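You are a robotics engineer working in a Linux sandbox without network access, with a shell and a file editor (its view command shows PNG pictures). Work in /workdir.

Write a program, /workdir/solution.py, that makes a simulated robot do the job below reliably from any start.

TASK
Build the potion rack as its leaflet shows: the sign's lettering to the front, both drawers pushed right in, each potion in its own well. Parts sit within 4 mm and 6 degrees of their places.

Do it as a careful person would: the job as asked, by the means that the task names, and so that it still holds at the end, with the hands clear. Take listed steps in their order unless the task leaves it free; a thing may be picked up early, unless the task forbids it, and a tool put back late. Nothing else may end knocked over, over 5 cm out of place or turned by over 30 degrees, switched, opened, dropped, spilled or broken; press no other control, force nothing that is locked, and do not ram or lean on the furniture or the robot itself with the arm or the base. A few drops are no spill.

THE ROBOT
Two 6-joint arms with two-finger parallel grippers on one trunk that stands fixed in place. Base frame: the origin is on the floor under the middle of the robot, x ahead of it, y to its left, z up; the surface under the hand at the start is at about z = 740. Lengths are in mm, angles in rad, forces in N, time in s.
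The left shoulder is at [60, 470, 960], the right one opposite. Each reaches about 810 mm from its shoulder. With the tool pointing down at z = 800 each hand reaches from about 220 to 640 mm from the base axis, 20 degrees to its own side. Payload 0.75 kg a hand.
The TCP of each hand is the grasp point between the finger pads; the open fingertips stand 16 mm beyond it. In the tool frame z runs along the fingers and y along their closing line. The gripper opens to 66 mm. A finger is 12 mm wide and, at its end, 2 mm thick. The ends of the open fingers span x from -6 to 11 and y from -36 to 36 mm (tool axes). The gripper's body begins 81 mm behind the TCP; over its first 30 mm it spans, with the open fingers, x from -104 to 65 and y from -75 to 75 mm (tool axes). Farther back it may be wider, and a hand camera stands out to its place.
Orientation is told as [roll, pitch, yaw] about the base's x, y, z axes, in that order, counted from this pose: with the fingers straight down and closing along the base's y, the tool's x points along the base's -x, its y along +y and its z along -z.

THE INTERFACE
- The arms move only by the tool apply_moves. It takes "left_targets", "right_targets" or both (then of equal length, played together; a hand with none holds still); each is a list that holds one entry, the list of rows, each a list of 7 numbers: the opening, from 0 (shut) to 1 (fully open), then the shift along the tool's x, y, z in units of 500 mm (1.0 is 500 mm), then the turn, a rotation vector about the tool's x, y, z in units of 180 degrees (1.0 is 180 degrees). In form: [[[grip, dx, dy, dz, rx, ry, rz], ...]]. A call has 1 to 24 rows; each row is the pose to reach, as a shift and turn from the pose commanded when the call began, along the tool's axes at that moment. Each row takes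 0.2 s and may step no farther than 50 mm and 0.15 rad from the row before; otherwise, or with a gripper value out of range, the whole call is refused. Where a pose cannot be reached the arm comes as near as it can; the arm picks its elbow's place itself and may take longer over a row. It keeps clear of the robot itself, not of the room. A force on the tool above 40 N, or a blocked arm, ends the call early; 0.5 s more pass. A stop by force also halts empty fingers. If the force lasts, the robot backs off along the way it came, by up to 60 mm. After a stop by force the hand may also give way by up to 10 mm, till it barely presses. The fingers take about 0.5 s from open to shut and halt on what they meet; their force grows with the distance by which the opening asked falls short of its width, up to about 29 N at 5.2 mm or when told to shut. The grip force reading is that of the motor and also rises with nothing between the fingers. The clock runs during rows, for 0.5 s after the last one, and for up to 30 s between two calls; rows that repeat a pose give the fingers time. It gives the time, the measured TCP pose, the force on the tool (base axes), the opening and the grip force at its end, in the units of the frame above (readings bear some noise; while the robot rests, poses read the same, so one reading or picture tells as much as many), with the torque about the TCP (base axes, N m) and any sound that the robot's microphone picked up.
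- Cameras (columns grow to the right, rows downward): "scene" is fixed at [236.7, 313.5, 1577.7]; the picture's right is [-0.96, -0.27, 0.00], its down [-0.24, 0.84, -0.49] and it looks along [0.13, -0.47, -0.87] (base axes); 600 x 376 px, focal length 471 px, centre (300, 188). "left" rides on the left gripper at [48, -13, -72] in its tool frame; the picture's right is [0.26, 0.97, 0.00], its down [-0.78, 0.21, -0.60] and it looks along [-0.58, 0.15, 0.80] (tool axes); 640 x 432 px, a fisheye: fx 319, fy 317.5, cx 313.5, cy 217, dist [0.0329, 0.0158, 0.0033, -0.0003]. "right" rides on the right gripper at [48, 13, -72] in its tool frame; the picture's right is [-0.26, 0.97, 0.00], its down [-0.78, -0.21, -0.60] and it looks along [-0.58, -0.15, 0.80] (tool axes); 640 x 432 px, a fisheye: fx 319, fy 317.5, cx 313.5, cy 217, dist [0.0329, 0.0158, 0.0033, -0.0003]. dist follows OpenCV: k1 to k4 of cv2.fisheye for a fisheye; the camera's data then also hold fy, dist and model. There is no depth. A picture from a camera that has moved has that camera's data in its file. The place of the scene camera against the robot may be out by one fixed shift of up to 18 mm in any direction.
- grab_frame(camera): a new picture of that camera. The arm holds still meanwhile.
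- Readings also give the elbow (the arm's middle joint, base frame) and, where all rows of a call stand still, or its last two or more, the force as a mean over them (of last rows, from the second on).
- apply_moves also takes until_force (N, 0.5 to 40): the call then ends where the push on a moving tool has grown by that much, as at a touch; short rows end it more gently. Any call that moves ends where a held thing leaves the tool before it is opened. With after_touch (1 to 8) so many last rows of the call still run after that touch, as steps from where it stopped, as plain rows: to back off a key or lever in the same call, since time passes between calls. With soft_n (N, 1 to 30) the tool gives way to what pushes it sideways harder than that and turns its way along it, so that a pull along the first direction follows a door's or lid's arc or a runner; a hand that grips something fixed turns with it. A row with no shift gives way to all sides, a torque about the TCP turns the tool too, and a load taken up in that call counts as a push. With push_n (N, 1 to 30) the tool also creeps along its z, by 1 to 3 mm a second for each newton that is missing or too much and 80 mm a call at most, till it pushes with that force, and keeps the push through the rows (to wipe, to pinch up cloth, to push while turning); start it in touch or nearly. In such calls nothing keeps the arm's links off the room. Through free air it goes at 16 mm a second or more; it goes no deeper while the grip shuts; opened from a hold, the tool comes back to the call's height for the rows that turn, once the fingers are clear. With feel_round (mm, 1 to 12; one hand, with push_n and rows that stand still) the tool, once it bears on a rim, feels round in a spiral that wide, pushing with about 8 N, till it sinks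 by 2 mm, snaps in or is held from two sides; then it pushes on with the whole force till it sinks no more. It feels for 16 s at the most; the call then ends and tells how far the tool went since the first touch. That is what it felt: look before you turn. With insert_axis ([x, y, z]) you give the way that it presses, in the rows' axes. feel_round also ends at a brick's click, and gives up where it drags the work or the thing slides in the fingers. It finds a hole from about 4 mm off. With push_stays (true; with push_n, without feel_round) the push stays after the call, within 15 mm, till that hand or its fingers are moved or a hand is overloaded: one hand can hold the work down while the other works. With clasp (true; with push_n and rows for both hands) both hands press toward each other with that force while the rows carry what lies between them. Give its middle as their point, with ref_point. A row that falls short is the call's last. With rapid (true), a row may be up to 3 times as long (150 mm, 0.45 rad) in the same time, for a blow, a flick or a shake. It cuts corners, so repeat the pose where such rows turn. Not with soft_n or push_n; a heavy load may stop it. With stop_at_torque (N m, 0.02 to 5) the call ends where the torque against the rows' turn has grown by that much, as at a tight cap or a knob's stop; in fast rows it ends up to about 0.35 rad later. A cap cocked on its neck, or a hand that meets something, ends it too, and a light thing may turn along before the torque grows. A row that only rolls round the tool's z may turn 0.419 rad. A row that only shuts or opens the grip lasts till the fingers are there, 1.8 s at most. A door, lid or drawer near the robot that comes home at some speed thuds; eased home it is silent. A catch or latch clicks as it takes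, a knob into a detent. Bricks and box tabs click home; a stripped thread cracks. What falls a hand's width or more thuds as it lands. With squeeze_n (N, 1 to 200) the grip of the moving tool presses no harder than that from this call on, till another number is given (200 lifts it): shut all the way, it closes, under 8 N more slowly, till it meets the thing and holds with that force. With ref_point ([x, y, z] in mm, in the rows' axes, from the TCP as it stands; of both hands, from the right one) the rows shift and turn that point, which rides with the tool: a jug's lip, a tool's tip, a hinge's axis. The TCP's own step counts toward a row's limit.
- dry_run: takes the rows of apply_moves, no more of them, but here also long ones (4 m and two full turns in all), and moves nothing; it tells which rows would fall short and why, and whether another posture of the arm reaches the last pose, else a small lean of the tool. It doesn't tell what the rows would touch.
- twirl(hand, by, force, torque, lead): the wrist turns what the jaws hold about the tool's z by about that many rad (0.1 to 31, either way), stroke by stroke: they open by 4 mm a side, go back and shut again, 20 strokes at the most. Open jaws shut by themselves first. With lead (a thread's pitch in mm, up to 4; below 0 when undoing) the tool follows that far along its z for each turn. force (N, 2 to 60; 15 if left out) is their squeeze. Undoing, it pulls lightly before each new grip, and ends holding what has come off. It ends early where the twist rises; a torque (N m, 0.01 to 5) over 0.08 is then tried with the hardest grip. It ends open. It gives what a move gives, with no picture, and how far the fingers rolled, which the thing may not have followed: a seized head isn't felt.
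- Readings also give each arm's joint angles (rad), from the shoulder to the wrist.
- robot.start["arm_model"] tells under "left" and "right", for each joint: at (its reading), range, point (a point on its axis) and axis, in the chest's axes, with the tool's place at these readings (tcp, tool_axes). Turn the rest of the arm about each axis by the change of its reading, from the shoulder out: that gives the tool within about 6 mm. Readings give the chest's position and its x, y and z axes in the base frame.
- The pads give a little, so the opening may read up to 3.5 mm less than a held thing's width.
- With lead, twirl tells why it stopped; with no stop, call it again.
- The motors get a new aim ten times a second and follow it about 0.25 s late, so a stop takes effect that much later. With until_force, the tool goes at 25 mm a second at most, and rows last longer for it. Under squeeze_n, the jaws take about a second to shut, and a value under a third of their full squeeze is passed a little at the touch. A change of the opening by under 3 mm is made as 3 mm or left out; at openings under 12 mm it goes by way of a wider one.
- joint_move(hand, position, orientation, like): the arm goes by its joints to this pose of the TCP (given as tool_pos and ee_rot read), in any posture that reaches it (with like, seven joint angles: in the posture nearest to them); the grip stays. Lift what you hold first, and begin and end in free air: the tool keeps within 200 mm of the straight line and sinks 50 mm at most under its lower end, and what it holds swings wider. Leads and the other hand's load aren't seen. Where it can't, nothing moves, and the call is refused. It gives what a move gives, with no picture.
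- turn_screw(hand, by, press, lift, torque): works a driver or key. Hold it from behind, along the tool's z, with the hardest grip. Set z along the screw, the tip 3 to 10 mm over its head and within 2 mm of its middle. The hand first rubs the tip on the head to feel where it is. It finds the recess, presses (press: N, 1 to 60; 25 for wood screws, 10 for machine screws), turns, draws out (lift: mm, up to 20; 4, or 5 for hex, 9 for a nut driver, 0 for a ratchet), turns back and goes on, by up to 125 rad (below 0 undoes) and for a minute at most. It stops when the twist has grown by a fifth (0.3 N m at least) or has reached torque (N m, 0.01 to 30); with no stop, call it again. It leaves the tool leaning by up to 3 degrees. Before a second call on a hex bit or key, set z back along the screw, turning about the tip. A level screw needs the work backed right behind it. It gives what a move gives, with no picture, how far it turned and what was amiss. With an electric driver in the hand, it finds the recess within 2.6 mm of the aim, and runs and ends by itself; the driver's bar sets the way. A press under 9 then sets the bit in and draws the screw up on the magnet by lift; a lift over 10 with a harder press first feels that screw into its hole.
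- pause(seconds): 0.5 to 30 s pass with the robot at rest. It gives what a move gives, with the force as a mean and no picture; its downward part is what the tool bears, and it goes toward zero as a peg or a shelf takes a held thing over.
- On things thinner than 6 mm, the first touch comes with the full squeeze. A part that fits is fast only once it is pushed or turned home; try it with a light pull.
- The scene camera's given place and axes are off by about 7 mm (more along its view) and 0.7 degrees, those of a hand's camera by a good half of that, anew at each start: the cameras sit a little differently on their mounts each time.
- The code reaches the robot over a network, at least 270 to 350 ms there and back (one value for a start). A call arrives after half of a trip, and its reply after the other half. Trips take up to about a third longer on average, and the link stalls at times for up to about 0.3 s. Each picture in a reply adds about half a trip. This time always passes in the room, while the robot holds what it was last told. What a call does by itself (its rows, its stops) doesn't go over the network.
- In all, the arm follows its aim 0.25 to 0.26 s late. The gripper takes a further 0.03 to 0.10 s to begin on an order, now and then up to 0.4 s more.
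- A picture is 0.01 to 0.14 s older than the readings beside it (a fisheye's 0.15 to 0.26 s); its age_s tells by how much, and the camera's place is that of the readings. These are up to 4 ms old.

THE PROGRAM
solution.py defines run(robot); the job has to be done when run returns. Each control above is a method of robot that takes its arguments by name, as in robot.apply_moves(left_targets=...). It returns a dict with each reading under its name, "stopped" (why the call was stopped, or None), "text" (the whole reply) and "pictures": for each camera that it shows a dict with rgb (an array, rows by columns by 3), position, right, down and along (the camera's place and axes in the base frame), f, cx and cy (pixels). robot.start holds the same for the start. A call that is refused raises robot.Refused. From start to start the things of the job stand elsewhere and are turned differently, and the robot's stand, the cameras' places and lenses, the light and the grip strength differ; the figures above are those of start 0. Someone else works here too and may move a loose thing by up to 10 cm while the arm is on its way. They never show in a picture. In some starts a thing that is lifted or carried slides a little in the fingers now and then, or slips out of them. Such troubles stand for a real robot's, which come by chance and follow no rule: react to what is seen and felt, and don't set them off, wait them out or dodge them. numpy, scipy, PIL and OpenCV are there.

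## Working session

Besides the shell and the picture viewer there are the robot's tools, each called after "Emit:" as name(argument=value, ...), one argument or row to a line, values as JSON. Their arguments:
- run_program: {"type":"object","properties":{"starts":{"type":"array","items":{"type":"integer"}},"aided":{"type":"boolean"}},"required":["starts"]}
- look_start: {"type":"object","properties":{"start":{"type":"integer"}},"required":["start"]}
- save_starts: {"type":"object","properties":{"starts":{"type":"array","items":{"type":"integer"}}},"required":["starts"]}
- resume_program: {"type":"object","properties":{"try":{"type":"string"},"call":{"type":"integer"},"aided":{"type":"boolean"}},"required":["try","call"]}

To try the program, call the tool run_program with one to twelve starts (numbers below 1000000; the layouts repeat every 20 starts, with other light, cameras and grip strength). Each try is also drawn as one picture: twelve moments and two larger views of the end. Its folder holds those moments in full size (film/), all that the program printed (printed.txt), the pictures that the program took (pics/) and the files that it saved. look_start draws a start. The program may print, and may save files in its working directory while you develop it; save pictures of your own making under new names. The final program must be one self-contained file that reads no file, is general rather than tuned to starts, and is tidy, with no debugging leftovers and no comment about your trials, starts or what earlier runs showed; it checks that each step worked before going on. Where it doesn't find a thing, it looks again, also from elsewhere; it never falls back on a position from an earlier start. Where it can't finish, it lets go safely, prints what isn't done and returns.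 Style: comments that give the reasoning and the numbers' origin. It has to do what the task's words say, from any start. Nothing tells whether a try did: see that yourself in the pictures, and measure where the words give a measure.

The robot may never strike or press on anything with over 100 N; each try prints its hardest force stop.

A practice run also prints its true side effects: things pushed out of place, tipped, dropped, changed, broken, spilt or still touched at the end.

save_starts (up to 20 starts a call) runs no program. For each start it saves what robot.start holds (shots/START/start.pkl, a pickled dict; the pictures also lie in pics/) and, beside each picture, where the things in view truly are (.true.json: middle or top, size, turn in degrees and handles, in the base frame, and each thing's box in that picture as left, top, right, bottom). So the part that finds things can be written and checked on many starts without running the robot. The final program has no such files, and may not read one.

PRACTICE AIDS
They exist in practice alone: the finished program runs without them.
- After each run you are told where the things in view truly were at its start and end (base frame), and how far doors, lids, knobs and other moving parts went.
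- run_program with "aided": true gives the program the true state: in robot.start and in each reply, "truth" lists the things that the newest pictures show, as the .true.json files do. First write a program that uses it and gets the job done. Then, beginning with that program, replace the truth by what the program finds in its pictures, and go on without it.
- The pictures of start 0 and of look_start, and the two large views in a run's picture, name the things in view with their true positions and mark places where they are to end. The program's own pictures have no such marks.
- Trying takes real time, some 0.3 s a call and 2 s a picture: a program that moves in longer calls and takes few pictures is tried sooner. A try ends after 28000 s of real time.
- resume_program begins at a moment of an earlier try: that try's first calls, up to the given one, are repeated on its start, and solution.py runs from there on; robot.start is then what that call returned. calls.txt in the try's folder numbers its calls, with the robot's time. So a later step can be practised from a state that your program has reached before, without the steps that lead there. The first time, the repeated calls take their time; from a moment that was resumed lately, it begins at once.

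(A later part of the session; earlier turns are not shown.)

```bash
cd /workdir && cat src/g_route.py
```

```text
from f_plan import *

# ----------------------------------------------------------------------------
# Which hand takes a part how, and whether it has to change hands on the way
# ----------------------------------------------------------------------------

LIFT = 35.0  # clears the 12 mm rails and the 14 mm slots with room to spare
STAND_OFF = 60.0  # from so far back along the fingers the camera has the whole pinch in view
NEAR_OFF = 26.0  # the last stop: the fingertips are still outside the part
PEEP = 50  # an opening at which the camera sees well between the fingers
STANDS_ALONE = ("tread", "drawer", "potion")
# The turns that put a part on each of its six sides. One that has fallen among others may rest on any of them.
RESTS = [np.eye(4), turn(EX, 90), turn(EX, -90), turn(EY, 90), turn(EY, -90), turn(EY, 180)]


class Hold:
    """An arm with a grasp. The part is relabelled by twin, one of its symmetries; way is how it is fitted in.

    skew is the tool's departure from the grasp before the fingers shut.
    """

    def __init__(self, flaw, arm, grasp, twin=np.eye(4), way=None, skew=np.eye(4)):
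        self.flaw, self.arm, self.grasp, self.twin, self.way, self.skew = flaw, arm, grasp, twin, way, skew


def can_shut(arm, grasp, tool, obstacles):
    """Whether nothing, such as a rail beside the part, comes between it and a finger."""
    return crowding(arm, int(grasp.width), [tool], obstacles) < np.inf


def best_holds(bench, part, where, pairs, ways, opening):
    """For each pair of arm and grasp, the best twin and way at this pose of the part; best first.

    A way's steps are displacements, in the part's axes: the hand carries the part through them, and it
    comes or goes with open fingers at the last one.
    """
    obstacles, holds = bench.obstacles(part), []
    options = list(itertools.product(symmetries_of(part.name), ways))
    twins = np.array([twin for twin, _ in options])
    passing = np.array([[where @ step for step in way.steps] for _, way in options])
    backs = np.array([shift(z=-back) for back in (0, 25, STAND_OFF)])
    for arm, grasp in pairs:
        tools = twins @ grasp.tool
        carried = passing @ tools[:, None]
        free = carried[:, -1:] @ backs
        flaws = posture_flaw(arm, np.concatenate([free, carried[:, :-1]], 1))
        flaws = (flaws.max(1) + flaws[:, 0]) / 2
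        flaws += [way.flaw(arm, apply(twin, grasp.pinch)) + part.failures[arm, way] for twin, way in options]
        best = Hold(np.inf, arm, grasp)
        for k in np.argsort(flaws)[:12]:
            if flaws[k] < best.flaw - 0.1:
                flaw = flaws[k] + crowding(arm, getattr(grasp, opening), free[k], obstacles)
                if flaw < best.flaw:
                    flaw += crowding(arm, int(grasp.width), carried[k, :-1], obstacles) / 2
                if flaw < best.flaw and can_shut(arm, grasp, free[k, 0], obstacles):
                    best = Hold(flaw, arm, grasp, *options[k])
        if best.flaw < np.inf:
            best.flaw += 1.5 * part.failures[arm, grasp]
            holds.append(best)
    return sorted(holds, key=lambda hold: hold.flaw)


class Upward:
    def __init__(self, where):
        self.steps = [inv(where) @ shift(z=LIFT) @ where, np.eye(4)]

    def flaw(self, arm, pinch):
        return 0.0


def pickups(bench, part, where, pairs=None):
    pairs = pairs or list(itertools.product(bench.arms, grasps_of(part.name)))
    holds = best_holds(bench, part, where, pairs, [Upward(where)], "wide")
    for hold in holds:
        hold.flaw += hold.grasp.flaw
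    return sorted(holds, key=lambda hold: hold.flaw)


def awkward_pickup(bench, part, where, count=30000):
    """For a part that lies where the usual grasps can't get at it: the best of many drawn round them, or None.

    The fingers open less and may come askew, as the pads square the part up when they shut.
    """
    def strays(*deviations):
        twists = RANDOM.normal(0, deviations, (count, 6)) * (1, 1, 1, DEG, DEG, DEG)
        return twists, np.array([shift(*PINCH) @ from_twist(twist) @ shift(*-PINCH) for twist in twists])

    obstacles = bench.obstacles(part)
    usual, twins = RANDOM.choice(grasps_of(part.name), count), RANDOM.choice(symmetries_of(part.name), count)
    squared = np.array([grasp.tool for grasp in usual]) @ strays(14, 0, 4, 0, 6, 0)[1]
    angles, skews = strays(0, 0, 0, 13, 0, 7)
    tools = where @ twins @ squared @ skews
    passing = np.stack([tools @ shift(z=-back) for back in (0, 25, STAND_OFF)] + [shift(z=LIFT) @ tools], 1)
    flaws = np.array([posture_flaw(arm, passing).max(1) for arm in bench.arms]) + ((angles / (10 * DEG)) ** 2).sum(1)
    flaws[:, tools[:, 2, 2] > 0] = np.inf
    best = Hold(np.inf, None, None)
    for side, k in zip(*np.unravel_index(np.argsort(flaws, None), flaws.shape)):
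        arm, grasp = bench.arms[side], Grasp(squared[k], usual[k].width, usual[k].flaw, usual[k].seating_flaw)
        grasp.wide -= 5
        if flaws[side, k] >= best.flaw:
            break
        if gets_round(part.shape, grasp, skews[k]):
            raised_tools = shift(z=1.5) @ passing[k, :3]  # the soft arm may rest its fingertips on what is under them
            flaw = flaws[side, k] + crowding(arm, grasp.wide, raised_tools, obstacles)
            if flaw < best.flaw and can_shut(arm, grasp, raised_tools[0], obstacles):
                best = Hold(flaw, arm, grasp, twins[k], skew=skews[k])
    return best if best.arm else None


def possible_drags(bench, part):
    """The shifts by which a low part can slide. It rides up a slope of 2.5 in 6, but not up a step or out of a slot."""
    def room(drag):
        """With the part 3 mm up, what it lies on doesn't count."""
        return np.array([gap(part.shape, shift(*drag + 3 * EZ) @ part.pose, body.shape, body.pose)
                         for body in bench.obstacles(part)])

    needed = np.minimum(room(0 * EX), 2) - 1.5
    is_low = apply(part.pose, part.shape.corners)[:, 2].min() < BOARD_LEVEL + PLINTH_TOP + 5
    for angle in range(0, 360 * bool(is_low and needed.min() > -6), 30):
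        drag, step = 0 * EX, 6 * rot(EZ * angle * DEG) @ EX
        for mm in range(6, 121, 6):
            drag = next((ahead for up in (0, 1.2, 2.5) if (room(ahead := drag + step + up * EZ) > needed).all()), None)
            if drag is None:
                break
            if mm in (18, 36, 66, 120):
                yield drag


def useful_drags(bench, part):
    """First the drags to where a usual grasp gets at the part, then to where an awkward one does, the shortest
    first. The rest follow if they bring it nearer to a shoulder, since most of all it is reach that is lacking."""
    def remoteness(drag):
        return min(np.linalg.norm(middle + drag - arm.kinematics.shoulder) for arm in bench.arms)

    middle = apply(part.pose, part.shape.middle)
    futile = [unit(drag) for start, drag, radius in part.drags if np.linalg.norm(start - middle) < radius]
    drags = [drag for drag in sorted(possible_drags(bench, part), key=np.linalg.norm)
             if all(unit(drag) @ direction < 0.8 for direction in futile)]
    options = [(holds[0].flaw + np.linalg.norm(drag) / 5, drag) for drag in drags
               if (holds := pickups(bench, part, shift(*drag) @ part.pose))]
    yield from (drag for _, drag in sorted(options, key=lambda option: option[0]))
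    yield from (drag for drag in drags if awkward_pickup(bench, part, shift(*drag) @ part.pose, 8000))
    yield from (drag for drag in sorted(drags, key=remoteness) if remoteness(drag) < remoteness(0) - 5)


def plan_drag(bench, part):
    """An arm, its tool's pose on top of the part, and the drag; or three times None.

    The part is touched at its middle or ahead of it, so that it follows straight.
    """
    obstacles, best = bench.obstacles(part), (np.inf, None, None)
    for drag in useful_drags(bench, part):
        steps = STAND_OFF * EZ, *np.linspace(4 * EZ, drag + 4 * EZ, 4)
        for ahead in 0, 35, 70:
            above = apply(part.pose, part.shape.wires.mean(0)) + ahead * unit(drag) + 200 * EZ
            depth = part.shape.cast(apply(inv(part.pose), above), -part.pose[2:3, :3])[0][0]
            tilts = RANDOM.uniform(-0.85, 0.85, (120 * (depth < np.inf), 3)) * (1, 1, 0)
            for arm, tilt, yaw in itertools.product(bench.arms, tilts, range(0, 360, 30)):
                tool = pose(above - depth * EZ, rot(tilt) @ rot(EZ * yaw * DEG) @ FINGERS_DOWN) @ shift(*-FINGERTIPS)
                tools = np.array([shift(*step) @ tool for step in steps])
                flaw = posture_flaw(arm, tools).max() + 10 * tilt @ tilt + ahead / 50
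                if flaw < best[0]:
                    flaw += crowding(arm, 0, tools, obstacles) + crowding(arm, PEEP, tools[:1], obstacles)
                    best = cheapest([best, (flaw, arm, tool)])
        if best[1]:
            return *best[1:], drag
    return None, None, None


def seatings(bench, part, place, pairs):
    pairs = [(arm, grasp) for arm, grasp in pairs if grasp.seating_flaw < NEVER]
    holds = best_holds(bench, part, place.pose, pairs, place.ways, "loose")
    for hold in holds:
        hold.flaw += hold.grasp.seating_flaw
    return sorted(holds, key=lambda hold: hold.flaw)


def meeting(bench, part, giver, taker, twin):
    """The best pose of the part in the air for passing it on, with its flaw; None if the hands would clash."""
    given, taken = giver.grasp.tool, twin @ taker.grasp.tool
    hands = [hand_shape(hold.arm.kinematics.hand_sign, hold.grasp.wide) for hold in (giver, taker)]
    room = min(gap(hands[0], given @ shift(z=-a), hands[1], taken @ shift(z=-b)) for a, b in ((0, 0), (25, 0), (0, 25)))
    if room < 12 or given[:3, 2] @ taken[:3, 2] > 0.45:
        return None
    # The hands come from their own sides. The turn about the line between them and the place are free.
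    across = unit(given[:3, 2] - taken[:3, 2]) * giver.arm.kinematics.hand_sign
    other = unit(np.cross(across, np.roll(given[:3, 1], 1) + 0.1 * given[:3, 0]))
    centred = inv(pose((given[:3, 3] + taken[:3, 3]) / 2, np.column_stack([other, across, np.cross(other, across)])))
    wheres = np.array([shift(x, y, z) @ turn(EX, roll) @ turn(EY, angle) @ centred
                       for x, y, z, roll, angle in itertools.product((300, 360, 420), (-60, 0, 60), (900, 950, 1000),
                                                                     (-25, 0, 25), range(0, 360, 30))])
    flaws = (wheres[:, 2, 3] - 900) / 500 + (max(20 - room, 0) / 5) ** 2
    for hold, tool in (giver, given), (taker, taken):
        flaws = flaws + np.maximum(*(posture_flaw(hold.arm, wheres @ tool @ shift(z=-back)) for back in (0, STAND_OFF)))
    for k in np.argsort(flaws)[:60]:
        moving = [(part.shape, wheres[k])] + [(hand, wheres[k] @ tool @ shift(z=-back))
                                              for hand, tool in zip(hands, (given, taken)) for back in (0, STAND_OFF)]
        if flaws[k] < np.inf and all(gap(*mover, body.shape, body.pose) >= FAR
                                     for mover in moving for body in bench.obstacles(part)):
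            return flaws[k], wheres[k]
    return None


def free_spots(bench, part, rest=RESTS[0]):
    """Poses on the board that leave the part well clear of all else, the handiest first."""
    yaws = {"tread": (0, 30, 60, 90, 120, 150), "potion": (0,)}.get(part.kind, (0, 45, -45, 90, -90))
    rest = shift(z=-apply(rest, part.shape.corners)[:, 2].min()) @ rest
    spots = [bench.board.pose @ shift(x, y) @ turn(EZ, yaw) @ rest
             for x in range(-155, 0, 15) for y in range(-300, 301, 30) for yaw in yaws]
    spots.sort(key=lambda spot: np.hypot(spot[0, 3] - 330, spot[1, 3]))
    board = bench.board.shape
    for spot in spots:
        corners = apply(inv(bench.board.pose) @ spot, part.shape.corners)[:, :2]
        if ((corners > board.low[:2] + 3) & (corners < board.high[:2] - 3)).all() and all(
                gap(part.shape, spot, body.shape, body.pose) > 18 for body in bench.things[1:] if body is not part):
            if gap(part.shape, shift(z=4) @ spot, board, bench.board.pose) > 3.9:
                yield spot


class Route:
    """The next moves for a part: its first hold, then straight to its seat, to the other hand or to a spot."""

    def __init__(self, flaw, first, seat=None, taker=None, meeting=None, spot=None):
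        self.flaw, self.first, self.seat, self.taker, self.meeting, self.spot = flaw, first, seat, taker, meeting, spot


def direct_route(firsts, seats):
    seat_of = {(seat.arm, seat.grasp): seat for seat in seats}
    routes = [Route(first.flaw + seat.flaw, first, seat=seat) for first in firsts
              if (seat := seat_of.get((first.arm, first.grasp)))]
    return min(routes, key=lambda route: route.flaw, default=Route(np.inf, None))


def route_by_spot(bench, part, firsts, seats, best):
    """Improves on the best route by setting the part down and taking it anew."""
    def leg(holds, spot):
        before = {(hold.arm, hold.grasp): hold for hold in holds}
        options = [(there.flaw + before[there.arm, there.grasp].flaw, before[there.arm, there.grasp], there.twin)
                   for there in pickups(bench, part, spot, list(before))]
        return cheapest(options, (np.inf, None, None))

    if part.kind in STANDS_ALONE and best.flaw > firsts[0].flaw + seats[0].flaw + 3:
        firsts, seats = ([hold for arm in bench.arms for hold in [h for h in holds if h.arm is arm][:count]]
                         for holds, count in ((firsts, 8 if best.first else 40), (seats, 8)))
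        for count, spot in enumerate(free_spots(bench, part)):
            if count >= (30 if best.first else 150):
                break
            flaw, first, twin = leg(firsts, spot)
            if flaw + seats[0].flaw + 3 < best.flaw and (flaw := flaw + leg(seats, spot)[0] + 3) < best.flaw:
                best = Route(flaw, first, spot=spot @ twin)
    return best


def route_by_hands(bench, part, firsts, seats, best):
    """Improves on the best route by passing the part to the other hand. That counts as a larger flaw than a spot."""
    pairs = sorted((first.flaw + seat.flaw + 4, k, n) for k, first in enumerate(firsts[:150])
                   for n, seat in enumerate(seats) if first.arm is not seat.arm)
    twins, met = symmetries_of(part.name), 0
    for flaw, k, n in pairs[:3000]:
        for twin in twins[::max(len(twins) // 4, 1)] if flaw < best.flaw and met < 25 else ():
            found = meeting(bench, part, firsts[k], seats[n], twin)
            met += found is not None
            if found and flaw + found[0] < best.flaw:
                taker = Hold(0.0, seats[n].arm, seats[n].grasp, twin)
                best = Route(flaw + found[0], firsts[k], taker=taker, meeting=found[1])
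    return best


def best_route(bench, part, firsts, seats):
    best = route_by_spot(bench, part, firsts, seats, direct_route(firsts, seats))
    return route_by_hands(bench, part, firsts, seats, best)


def relay_route(bench, part, firsts, seats):
    """The last resort: the other hand takes the part anyhow, so long as a route leads on from there."""
    best, met = Route(np.inf, None), 0
    takers = [(first, Hold(first.flaw + grasp.flaw + 1.5 * part.failures[arm, grasp], arm, grasp, twin))
              for first in firsts[:12] for arm in bench.arms if arm is not first.arm
              for grasp in grasps_of(part.name) for twin in symmetries_of(part.name)[:2]]
    for k in np.argsort([taker.flaw for _, taker in takers] + RANDOM.uniform(0, 2, len(takers)))[:1500]:
        first, taker = takers[k]
        found = meeting(bench, part, first, taker, taker.twin)
        if found and taker.flaw + found[0] + 4 < best.flaw:
            flaw, met = found[0] + 4 + best_route(bench, part, [taker], seats).flaw, met + 1
            if flaw < best.flaw:
                best = Route(flaw, first, taker=taker, meeting=found[1])
            if met >= (6 if best.first else 25):
                break
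    return best


def plan_route(bench, part, place):
    """The best route from where the part is, lying or held, or None."""
    pairs = list(itertools.product(bench.arms, grasps_of(part.name)))
    held = [(arm, arm.grasp) for arm in bench.arms if arm.held is part]
    firsts = [Hold(0.0, *pair) for pair in held] or pickups(bench, part, part.pose)
    seats = seatings(bench, part, place, pairs + held)
    for plan in (best_route, relay_route) if firsts and seats else ():
        route = plan(bench, part, firsts, seats)
        if route.first:
            return route
    return None
```

```bash
cd /workdir && cat src/m_job.py
```

```text
from l_stock import *

# ----------------------------------------------------------------------------
# The job
# ----------------------------------------------------------------------------


def departure(part, place):
    """How far a part's middle is from its place (mm) and by how much it is turned (degrees).

    What the rack itself rules out is the pictures' error, of up to 3 mm, and doesn't count: no part sinks below
    its place, none is down in its opening and yet to one side, and a drawer in its bay can only be too far out.
    """
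    relative = inv(place.plinth.pose @ place.local) @ part.pose
    off = apply(relative, part.shape.middle) - part.shape.middle
    if in_bay(part, place):
        return max(-off[0], 0), 0.0
    distance = np.linalg.norm(off - np.clip(off, -3, (3, 3, 0)))
    if part.kind == "potion":
        # It either stands straight or wedges at over 10 degrees, so its hard-to-see tilt is given 2 degrees.
        return distance, np.arccos(min(relative[2, 2], 1)) / DEG - 2
    return distance, min(apart(twin, relative)[1] for twin in symmetries_of(part.name))


def sits(part, place):
    """Well inside the task's 4 mm and 6 degrees, which leaves room for the pictures' error."""
    return not part.doubtful and max(np.divide(departure(part, place), (2.8, 4.5))) < 1


def in_bay(part, place):
    """Up to 56 mm out, a drawer is still between the walls, so it can't be this near to its bay and not in it."""
    off = apply(inv(place.pose) @ part.pose, part.shape.middle) - part.shape.middle
    is_near = (np.abs(off + 23 * EX) < (33, 10, 12)).all() and apart(place.pose, part.pose)[1] < 18
    return part.kind == "drawer" and is_near


def measure(bench, part, place, views):
    """Measures a part in the rack without taking for granted that it sits: a wedged one looks much the same.

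    Gives the number of its edge points that are in view.
    """
    middle = shift(*part.shape.middle)
    doubt, strays = spread(2, 2, middle), spread(2.5, 5, middle)
    if in_bay(part, place):  # it can only slide; left free, the fit would sink its shaded edges out of sight
        part.local = place.pose @ shift(-departure(part, place)[0])
        doubt = strays = spread((3, 1, 0.3), (0.3, 0.3, 1))
    count, share = refit(part, views, bench.things, doubt, strays, 7)
    # In plain view, a plate has over nine tenths of its edge points, and the other parts have seven tenths.
    part.doubtful = count >= 20 and share < (0.8 if count >= 70 and part.kind not in STANDS_ALONE else THERE)
    part.lay(part.pose, 1, 1)
    return count


def look_at_rack(bench, arms, target, side):
    """A view from the front and from one side, as a list that is empty if no hand gets there."""
    arm = go_to_see(bench, arms, target, (1, 0.6 * side, -1), 240)
    return [bench.look(arm)] if arm else []


def sits_from_two_sides(bench, part, place):
    views, arm = [bench.last_view], min(bench.arms, key=lambda arm: apart(arm.hand.pose, place.pose)[0])
    views += look_at_rack(bench, [arm], apply(part.pose, part.shape.middle), arm.kinematics.hand_sign)
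    measure(bench, part, place, views)
    return sits(part, place)


def settle_in(part, place):
    """From now on the part counts as built in."""
    part.relabel(min(symmetries_of(part.name), key=lambda twin: apart(part.pose @ twin, place.pose)[1]))
    place.part, part.place = part, place
    part.keep_to_place()


def in_the_way(bench, part, place):
    """The other loose parts that lie in a place or in the way into it."""
    passing = [place.pose @ step for step in (*place.ways[0].steps, np.eye(4))]
    return [other for other in bench.parts if other is not part and not other.place
            and min(gap(part.shape, where, other.shape, other.pose) for where in passing) < 3]


def take_anyhow(bench, parts):
    """Picks up one of these parts, to be laid aside or passed on, or else drags one clear. False if neither works."""
    if any(gap(part.shape, shift(60) @ part.pose, bench.leaflet.shape, bench.leaflet.pose) < FAR for part in parts):
        find_leaflet(bench)
    for part in parts:
        if hold := next(iter(pickups(bench, part, part.pose)), None) or awkward_pickup(bench, part, part.pose):
            pick_up(bench, part, hold)
            has_slid(hold.arm)
            return True
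    return any(drag_clear(bench, part) for part in parts)


def follow(bench, route, part, place):
    arm = route.first.arm
    if not arm.held:
        pick_up(bench, part, route.first)
        if has_slid(arm):
            return
    if route.seat:
        seat(bench, part, route.seat, place)
    elif route.taker:
        hand_over(bench, part, arm, route.taker, route.meeting)
    else:
        put_down(bench, arm, route.spot)


def advance(bench, places):
    """Takes the next step toward filling one of these open places."""
    holder = next((arm for arm in bench.arms if arm.held), None)
    if holder:
        with contextlib.suppress(NoWay):  # then the holder is in its way, and has to move first
            park(bench, bench.other(holder))
    loose = [holder.held] if holder else [part for part in bench.parts if not part.place]
    pairs = [(part, place) for place in places for part in loose if part.name == place.name]
    for part, place in pairs * (not holder):
        if max(np.divide(departure(part, place), (8, 12))) < 1 and sits_from_two_sides(bench, part, place):
            return settle_in(part, place)
        if part.doubtful:
            raise Mishap(f"the {part.name} doesn't look right")
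        if in_bay(part, place):
            return push_drawer(bench, part, place)
    # A part that has been taken before comes first: it may lie awkwardly, and what is built next could shut it in.
    for group in ([pair for pair in pairs if (pair[0].origin is None) == untouched] for untouched in (False, True)):
        blockers = {pair: in_the_way(bench, *pair) for pair in group}
        options = [(route, *pair) for pair in group if not blockers[pair] and (route := plan_route(bench, *pair))]
        if options:
            return follow(bench, *min(options, key=lambda option: option[0].flaw))
        if holder:
            return lay_aside(bench, holder)
        if take_anyhow(bench, dict.fromkeys(sum(blockers.values(), []) + [part for part, _ in group])):
            return
    neighbours = [other for other in loose if other.kind in STANDS_ALONE and other.name != places[0].name
                  and any(gap(part.shape, part.pose, other.shape, other.pose) < FAR for part, _ in pairs)]
    if not take_anyhow(bench, neighbours):
        for part, _ in pairs:
            part.doubtful = True  # it may not lie quite as it seems
        bench.in_vain(f"no hand can get at the {places[0].name}")


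def inspect(bench, steps):
    """Measures what has been built afresh, from two sides. Gives the places whose parts don't sit.

    They count as open again, unless they bear other parts.
    """
    middle, faulty = apply(bench.plinth.pose, (-10, 0, 80)), []
    views = look_at_rack(bench, bench.arms, middle, 1) + look_at_rack(bench, bench.arms, middle, -1)
    built = [place for step in steps for place in step if place.part]
    if any(place.name == "tread" for place in built):
        # Little shows now of the plates that it lies on, but it can't sit unless they do.
        built = [place for place in built if place.name not in ("side", "divider")]
    for place in built:
        part, before = place.part, place.part.pose
        # Under 50 edge points are too few to overrule the earlier check.
        if measure(bench, part, place, views) >= 50 and not sits(part, place):
            faulty.append(place)
            if not any(place in other.supports for other in built):
                part.leave_place()
                continue
        part.local, part.doubtful = before, False
        part.keep_to_place()
    return faulty


def build(bench, steps):
    """Works through the leaflet's steps. After a mishap it takes stock and goes on from what it finds."""
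    def open_places():
        return tuple(next(filter(None, ([place for place in step if not place.part] for step in steps)), []))

    turns = collections.Counter()
    find_missing(bench, find_rack(bench))
    while True:
        places = open_places()
        # A part takes up to five turns of this loop. If it takes many more, the fault may lie in the rack.
        turns[places] += 1
        if turns[places] > (35 if places else 5):
            raise Stuck("too many tries")
        try:
            take_stock(bench)
            if places != open_places():
                continue  # a part that was built in has come out again
            if places and turns[places] % 9:
                advance(bench, places)
            elif not (faulty := inspect(bench, steps)) and not places:
                return
            elif not places and all(place.part for place in faulty):
                raise Stuck("not seen to sit: " + ", ".join(place.title for place in faulty))
        except Mishap as mishap:
            print(mishap)


def withdraw(bench):
    """Sets down whatever is still held, if possible where it was taken from, and takes the hands away."""
    for arm in sorted(bench.arms, key=lambda arm: bool(arm.held)):
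        for action in (lambda: get_clear(bench, arm), lambda: arm.held and put_down(bench, arm, arm.held.origin),
                       lambda: arm.held and lower_to_touch(arm), lambda: park(bench, arm)):
            try:
                action()
            except Mishap as mishap:
                print(mishap)


def run(robot):
    bench = Bench(robot)
    steps = leaflet_steps(bench.plinth)
    try:
        build(bench, steps)
        print("the rack is built")
    except (Stuck, Mishap) as reason:
        print("giving up:", reason)
        for place in itertools.chain(*steps):
            if not place.part:
                print("not in place:", place.title)
    withdraw(bench)
```

```bash
cd /workdir && cat tools/replay.py | head -90; ls tmp/*.py | tail -40 | tr '\n' ' '
```

```text
"""Offline access to a dev run: state(run, call) -> bench at the last checkpoint; pic(run, call) -> (arm name, picture)."""
from off import *
import builtins,re,sys
builtins.CLASSES=globals()
def calls(run,pre,ext): return sorted(int(re.search(pre+r'(\d+)',f).group(1)) for f in glob.glob(f'{run}/{pre}*.{ext}'))
def load(path,robot=None):
    class Up(pickle.Unpickler):
        def persistent_load(s,p): return robot if p[0]=='robot' else {**SHAPES,**FINGER_SHAPES}[p[1]]
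    return Up(open(path,'rb')).load()
def state(run,call):
    n=max(c for c in calls(run,'state','pkl') if c<=call)
    return load(f'{run}/state{n}.pkl')[0]
def pic(run,call):
    fs=sorted((f for f in glob.glob(run+'/pics/*.png') if '/000_' not in f),key=lambda f:int(f.split('/')[-1].split('_')[0]));k=[int(l.split()[0]) for l in open(run+'/calls.txt') if 'grab_frame' in l].index(call)
    p=json.load(open(fs[k][:-3]+'json'));p['rgb']=cv2.imread(fs[k])[...,::-1].copy()
    return ('left' if 'left' in os.path.basename(fs[k]) else 'right'),p
def draw(view,edges=None,scale=1.5,flip=True):
    im=cv2.resize(np.clip(view.rgb[...,::-1],0,255).astype('u1'),None,fx=scale,fy=scale,interpolation=cv2.INTER_CUBIC)
    if edges is not None and len(edges.owner):
        off=edges.offsets();pl,w,_=edges.match(off,0.8)
        for p,ww in zip(edges.pixels+off[:,None]*edges.across,w):
            cv2.circle(im,tuple(((p+.5)*scale*16-8).astype(int)),16 if scale<2.5 else 28,(255,255,0) if ww>0.45 else (255,0,255),-1,cv2.LINE_AA,4)
    return im[::-1,::-1].copy() if flip else im
def grid(ims,cols,path):
    ims=list(ims);H=max(i.shape[0] for i in ims);W=max(i.shape[1] for i in ims)
    ims=[np.pad(i,((0,H-i.shape[0]),(0,W-i.shape[1]),(0,0))) for i in ims]
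    while len(ims)%cols: ims.append(ims[0]*0)
    cv2.imwrite(path,np.vstack([np.hstack(ims[i:i+cols]) for i in range(0,len(ims),cols)]))
tmp/e16f.py tmp/e16g.py tmp/ed1.py tmp/fih.py tmp/fuzz.py tmp/g516.py tmp/gba.py tmp/gcount.py tmp/inhand.py tmp/inhand2.py tmp/leaf.py tmp/lop.py tmp/mat.py tmp/opts.py tmp/p19.py tmp/pba.py tmp/pl.py tmp/plan.py tmp/pot.py tmp/r23.py tmp/r24.py tmp/reseek.py tmp/rise.py tmp/rt.py tmp/seatstat.py tmp/signrect.py tmp/sim.py tmp/sim_old.py tmp/snaps.py tmp/solution_043.py tmp/solution_063.py tmp/sv.py tmp/swung.py tmp/t.py tmp/t1.py tmp/t2.py tmp/why.py tmp/why2.py tmp/why3.py tmp/why4.py 
```

```bash
cd /workdir && cat src/l_stock.py
```

```text
from k_seat import *

# ----------------------------------------------------------------------------
# Taking stock: at the start, and after every mishap
# ----------------------------------------------------------------------------

# Points in the plinth's frame and the directions from which to look at them. The first two show the two
# groups of parts, and with the rest the views take in the whole board and the bench beside it.
ROUND = (((0, 200, 30), (0.5, 0, -1)), ((-10, -220, 0), (0.5, 0, -1)), ((-100, -60, 0), (0, 0, -1)),
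         ((-10, -220, 0), (0.2, 0.6, -1)), ((60, -120, 0), (0.2, 0.3, -1)), ((-80, -360, 0), (0, 0, -1)),
         ((-100, 100, 0), (0, 0, -1)), ((0, 200, 30), (0.3, -0.6, -1)), ((60, 120, 0), (0.2, -0.3, -1)),
         ((-40, 360, 0), (0, 0, -1)), ((-100, -500, 0), (0, 0, -1)), ((-100, 500, 0), (0, 0, -1)))
PAPER = tones((223, 206, 176)), np.array([0.25, 0.04, 0.05])  # the leaflet's white, and how much it varies


def find_rack(bench):
    """Anchors the frame on the plinth and tells each arm where it stands against it. Gives the two views."""
    views = []
    for arm in bench.arms[::-1]:
        picture = bench.calibrate_camera(arm, bench.robot.start["pictures"][arm.name])
        elsewhere = [(0, 0), (-60, -120), (-60, 120), (60, -200), (60, 200)]
        has_moved = arm.aim_is_exact  # then that picture is stale
        seen = None if has_moved else see_plinth(arm, bench.view(arm, picture))
        while seen is None:
            if not elsewhere:
                raise Stuck(f"the {arm.name} hand's camera doesn't find the plinth")
            if go_to_see(bench, [arm], apply(bench.plinth.pose, (*elsewhere.pop(0), 0)), (0.4, 0, -1), 360):
                picture = bench.picture(arm)
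                seen = see_plinth(arm, bench.view(arm, picture))
        if not views:
            bench.plinth.local = shift(*seen[:2, 3], BOARD_LEVEL) @ turn(EZ, np.arctan2(seen[1, 0], seen[0, 0]) / DEG)
        arm.error.unanchor(bench.plinth.pose[:3, 3])
        arm.error.learn(arm.q, bench.plinth.pose @ inv(seen) @ arm.hand.pose, spread(3, 0.5))
        views.append(bench.look(arm, picture=picture))
    return views


def seek(bench, search, part, tumbled, reach):
    """Tries the part's last pose, the rails, its places in the rack, and all within reach (mm) of where it was."""
    area = bench.plinth.pose[:2, 3] + np.array([(-230, -600), (230, 600)])
    likely = [(bench.board.pose @ shift(x, y) @ turn(EZ, yaw + half), 1)
              for name, x, y, yaw, _ in RAILS for half in (0, 180) if name == part.name]
    if part.drift is not None:
        likely += [(shift(z=up) @ place.pose, 5) for step in leaflet_steps(bench.plinth) for place in step
                   for up in (0, 8) if place.name == part.name]
        middle = apply(part.pose, part.shape.middle)[:2]
        area = np.clip(middle + [[-reach], [reach]], *area)
        likely = [(part.pose, 4)] + [(where, lean) for where, lean in likely if within(area, where[:2, 3])]
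    elif search.find(part, likely):
        return True
    likely += search.suggestions(part.name, area, RESTS[:1], 0, False)
    # A fallen part may lie flat, across a rail or another part, on the rack's pegs, or lean on the rack.
    for lean, perched in ((0, False), (10, False), (6, True), (25, True)) * tumbled:
        likely += search.suggestions(part.name, area, RESTS, lean, perched)
    return search.find(part, likely)


def search_in(bench, views):
    return Search(views, bench.board, [bench.stand, *(body for body in bench.things[1:] if body.parent is None)])


def borne_out(bench, part, views):
    """From afar a part can look much the same upside down. So it is sought once more, in close views from two sides."""
    middle = apply(part.pose, part.shape.middle)
    for side in 1, -1:
        arm = go_to_see(bench, bench.arms, middle, (0.5, 0.9 * side, -1), 210)
        views = views + ([bench.look(arm)] if arm else [])
    return seek(bench, search_in(bench, views[-4:]), part, True, 35)


def find_missing(bench, views=()):
    """Looks from ever more places until all parts are known: round where a part was, then all over the bench."""
    views, first_time = list(views), not bench.parts
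    sights = [(apply(part.pose, part.shape.middle), direction) for part in bench.missing[:1] if not first_time
              for direction in ((0.3, 0, -1), (0.4, 0.6, -1), (0.4, -0.6, -1))]
    sights += [(apply(bench.plinth.pose, target), direction) for target, direction in ROUND]
    for count, (target, direction) in enumerate(sights, 1):
        arm = go_to_see(bench, bench.arms, target, direction)
        views = views[-4:] + ([bench.look(arm)] if arm else [])
        if arm and count >= 2:
            search = search_in(bench, views)
            for part in list(bench.missing):
                last = part.local
                found = seek(bench, search, part, not first_time or count > 4, 170 if count <= 3 else 1000)
                if found and (first_time or borne_out(bench, part, views)):
                    bench.regain(part)
                else:
                    part.local = last
            if not bench.missing:
                return
    bench.in_vain("can't find the " + " and the ".join(part.name for part in bench.missing))


def rate_leaflet(view, wheres):
    """For each pose, at how many points of the leaflet's foot and ends the picture is white only on the inner side."""
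    foot = [[(2.5, y, 5), (-5, y, 0)] for y in range(-200, 201, 10)]
    ends = [[(z / 2, side * y, z) for y in (205, 215)] for z in range(10, 121, 10) for side in (-1, 1)]
    rim = np.array(foot + ends).reshape(-1, 3)
    pixels = view.pixels(rim @ wheres[:, :3, :3].transpose(0, 2, 1) + wheres[:, None, :3, 3])
    white = likeness(tones(view.sample(pixels) ** (1 / GAMMA)) - view.cast, *PAPER)
    shown = view.shows(pixels)
    return ((white[:, ::2] - white[:, 1::2]) * shown[:, ::2] * shown[:, 1::2]).sum(1)


def find_leaflet(bench):
    """Narrows the room that is kept for the leaflet down to where it stands, if two views show that clearly."""
    views = [bench.look(arm) for side in (1, -1)
             if (arm := go_to_see(bench, bench.arms, apply(bench.plinth.pose, (180, 90 * side, 30)), (0.7, 0, -1), 380))]
    best, ranges = (0, np.array([190, 0, 0])), np.array([60, 160, 15])
    for count, share in (20000, 1), (2000, 0.1):
        guesses = best[1] + RANDOM.uniform(-share, share, (count, 3)) * ranges
        wheres = np.array([bench.plinth.pose @ shift(x, y, -9) @ turn(EZ, yaw) for x, y, yaw in guesses])
        best = best_rated([best, *zip(sum((rate_leaflet(view, wheres) for view in views), np.zeros(count)), guesses)])
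    if best[0] > 30:  # a right pose gets 60 or more
        x, y, yaw = best[1]
        bench.leaflet = Body("leaflet", shift(x - 6, y, -9) @ turn(EZ, yaw), SHAPES["leaflet"], bench.plinth)


def get_clear(bench, arm):
    """Draws a hand that is close to things away from them."""
    if room_at(bench, arm, arm.q) < 10:
        arm.trim[:] = 0
        with contextlib.suppress(NoWay):  # if the other hand bars the way, that one's turn comes next
            arm.play(np.linspace(arm.q, way_out(bench, arm, arm.q), 6)[1:])


def find_in_hand(bench, arm):
    """Finds a part that has swung round in the fingers, for which it takes the other hand's view from the side."""
    part, other = arm.held, bench.other(arm)
    if arm.hand.pose[2, 3] < BOARD_LEVEL + 170:  # its far end may still rest on something
        arm.play(np.linspace(arm.q, raised(arm, arm.q, 90), 10)[1:])
    bench.parts.remove(part)
    views = [bench.look(arm)]
    bench.parts.append(part)
    middle, across = apply(arm.hand.pose, PINCH), arm.hand.pose[:3, 1]
    outward = unit(middle - other.kinematics.shoulder)
    options = [viewpoint(bench, other, middle, outward + side * across, distance)
               for side in (1, -1) for distance in (240, 320, 420)]
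    _, tool = cheapest(options)
    if tool is not None:
        other.opening = OPENING
        travel(bench, other, tool)
        bench.parts.remove(part)
        views.append(bench.look(other))
        # The two hands' errors differ by up to 6 mm, so this view is lined up with the holding fingers.
        views[1].camera.doubt = spread(3.5, 0.1)
        fit = Fit(views[1:], bench.bodies, arm.fingers).run()
        fit.restore(fit.results if fit.support(*arm.fingers)[1] > 0.6 else fit.priors)
        views[1].camera.doubt = spread(0.7, 0.1)
        bench.parts.append(part)
    pinch, before = arm.grasp.tool @ shift(*PINCH), part.local
    part.local = inv(arm.grasp.tool)
    doubt, strays = spread((3, 1, 3), (2, 6, 2), pinch), spread((5, 0, 5), (0, 35, 0), pinch)
    count, share = refit(part, views, bench.bodies, doubt, strays, 60)
    park(bench, other)
    found = count >= 20 and share > 0.6
    has_moved = max(apart(inv(before), inv(part.local))) > 3  # mm or degrees; the view from the side is no better
    part.attach(arm.hand, inv(part.local if found and has_moved else before), PINCH)
    part.doubtful &= not found
    if part.doubtful:
        raise Mishap(f"can't make out how the {part.name} sits in the fingers")


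def check_hold(bench, arm):
    """Brings up to date how a part sits in the fingers."""
    part, was_in_doubt = arm.held, arm.held.doubtful
    bench.look(arm, part)
    if was_in_doubt or part.support[1] < part.unswung:
        find_in_hand(bench, arm)
        if not has_slid(arm):
            part.unswung = THERE  # a false alarm: held like this, it shows no better
    has_slid(arm)


def regain_bearings(bench):
    """The board has been pushed, or a hand isn't where it seems. Each arm finds the rack again from above.

    A fit only finds it from about 2 cm off, so it is begun from several guesses.
    """
    for arm in bench.arms:
        if go_to_see(bench, [arm], bench.plinth.pose[:3, 3], (0.6, 0, -1), 380):
            picture, state, tries = bench.picture(arm), arm.error.state, []
            strays = arm.error.unanchor(bench.plinth.pose[:3, 3])
            for guess in np.zeros(3), *RANDOM.normal(size=(12, 3)):
                arm.error.state = state + strays @ guess
                fit = bench.fit(arm, bench.view(arm, picture))
                tries.append((merit(*fit.support(*bench.landmarks)) + 5 * (not tries), arm.error.state))
                fit.restore(fit.priors)
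            arm.error.state = best_rated(tries)[1]
            bench.look(arm, picture=picture)


def take_stock(bench):
    """Finds out what the hands still hold, gets them clear, and finds again whatever isn't where it was."""
    for arm in bench.arms:
        part = arm.held
        if part:
            arm.grip(0)
            if not arm.grasp.fits(arm.width):
                print(f"the {part.name} has slipped out")
                arm.held, part.doubtful = None, True
                for other in bench.parts:
                    if other.parent is None and not other.place:
                        other.lay(other.pose, 2, 2)  # it may have been hit
                part.lay(shift(z=BOARD_LEVEL - apply(part.pose, part.shape.corners)[:, 2].min()) @ part.pose, 5, 5)
        get_clear(bench, arm)
    if bench.astray:
        regain_bearings(bench)
    for arm in bench.arms:
        if arm.held:
            check_hold(bench, arm)
    for part in [part for part in bench.parts if part.doubtful and part.parent is None]:
        bench.lose(part)
    if bench.missing:
        find_missing(bench)
```

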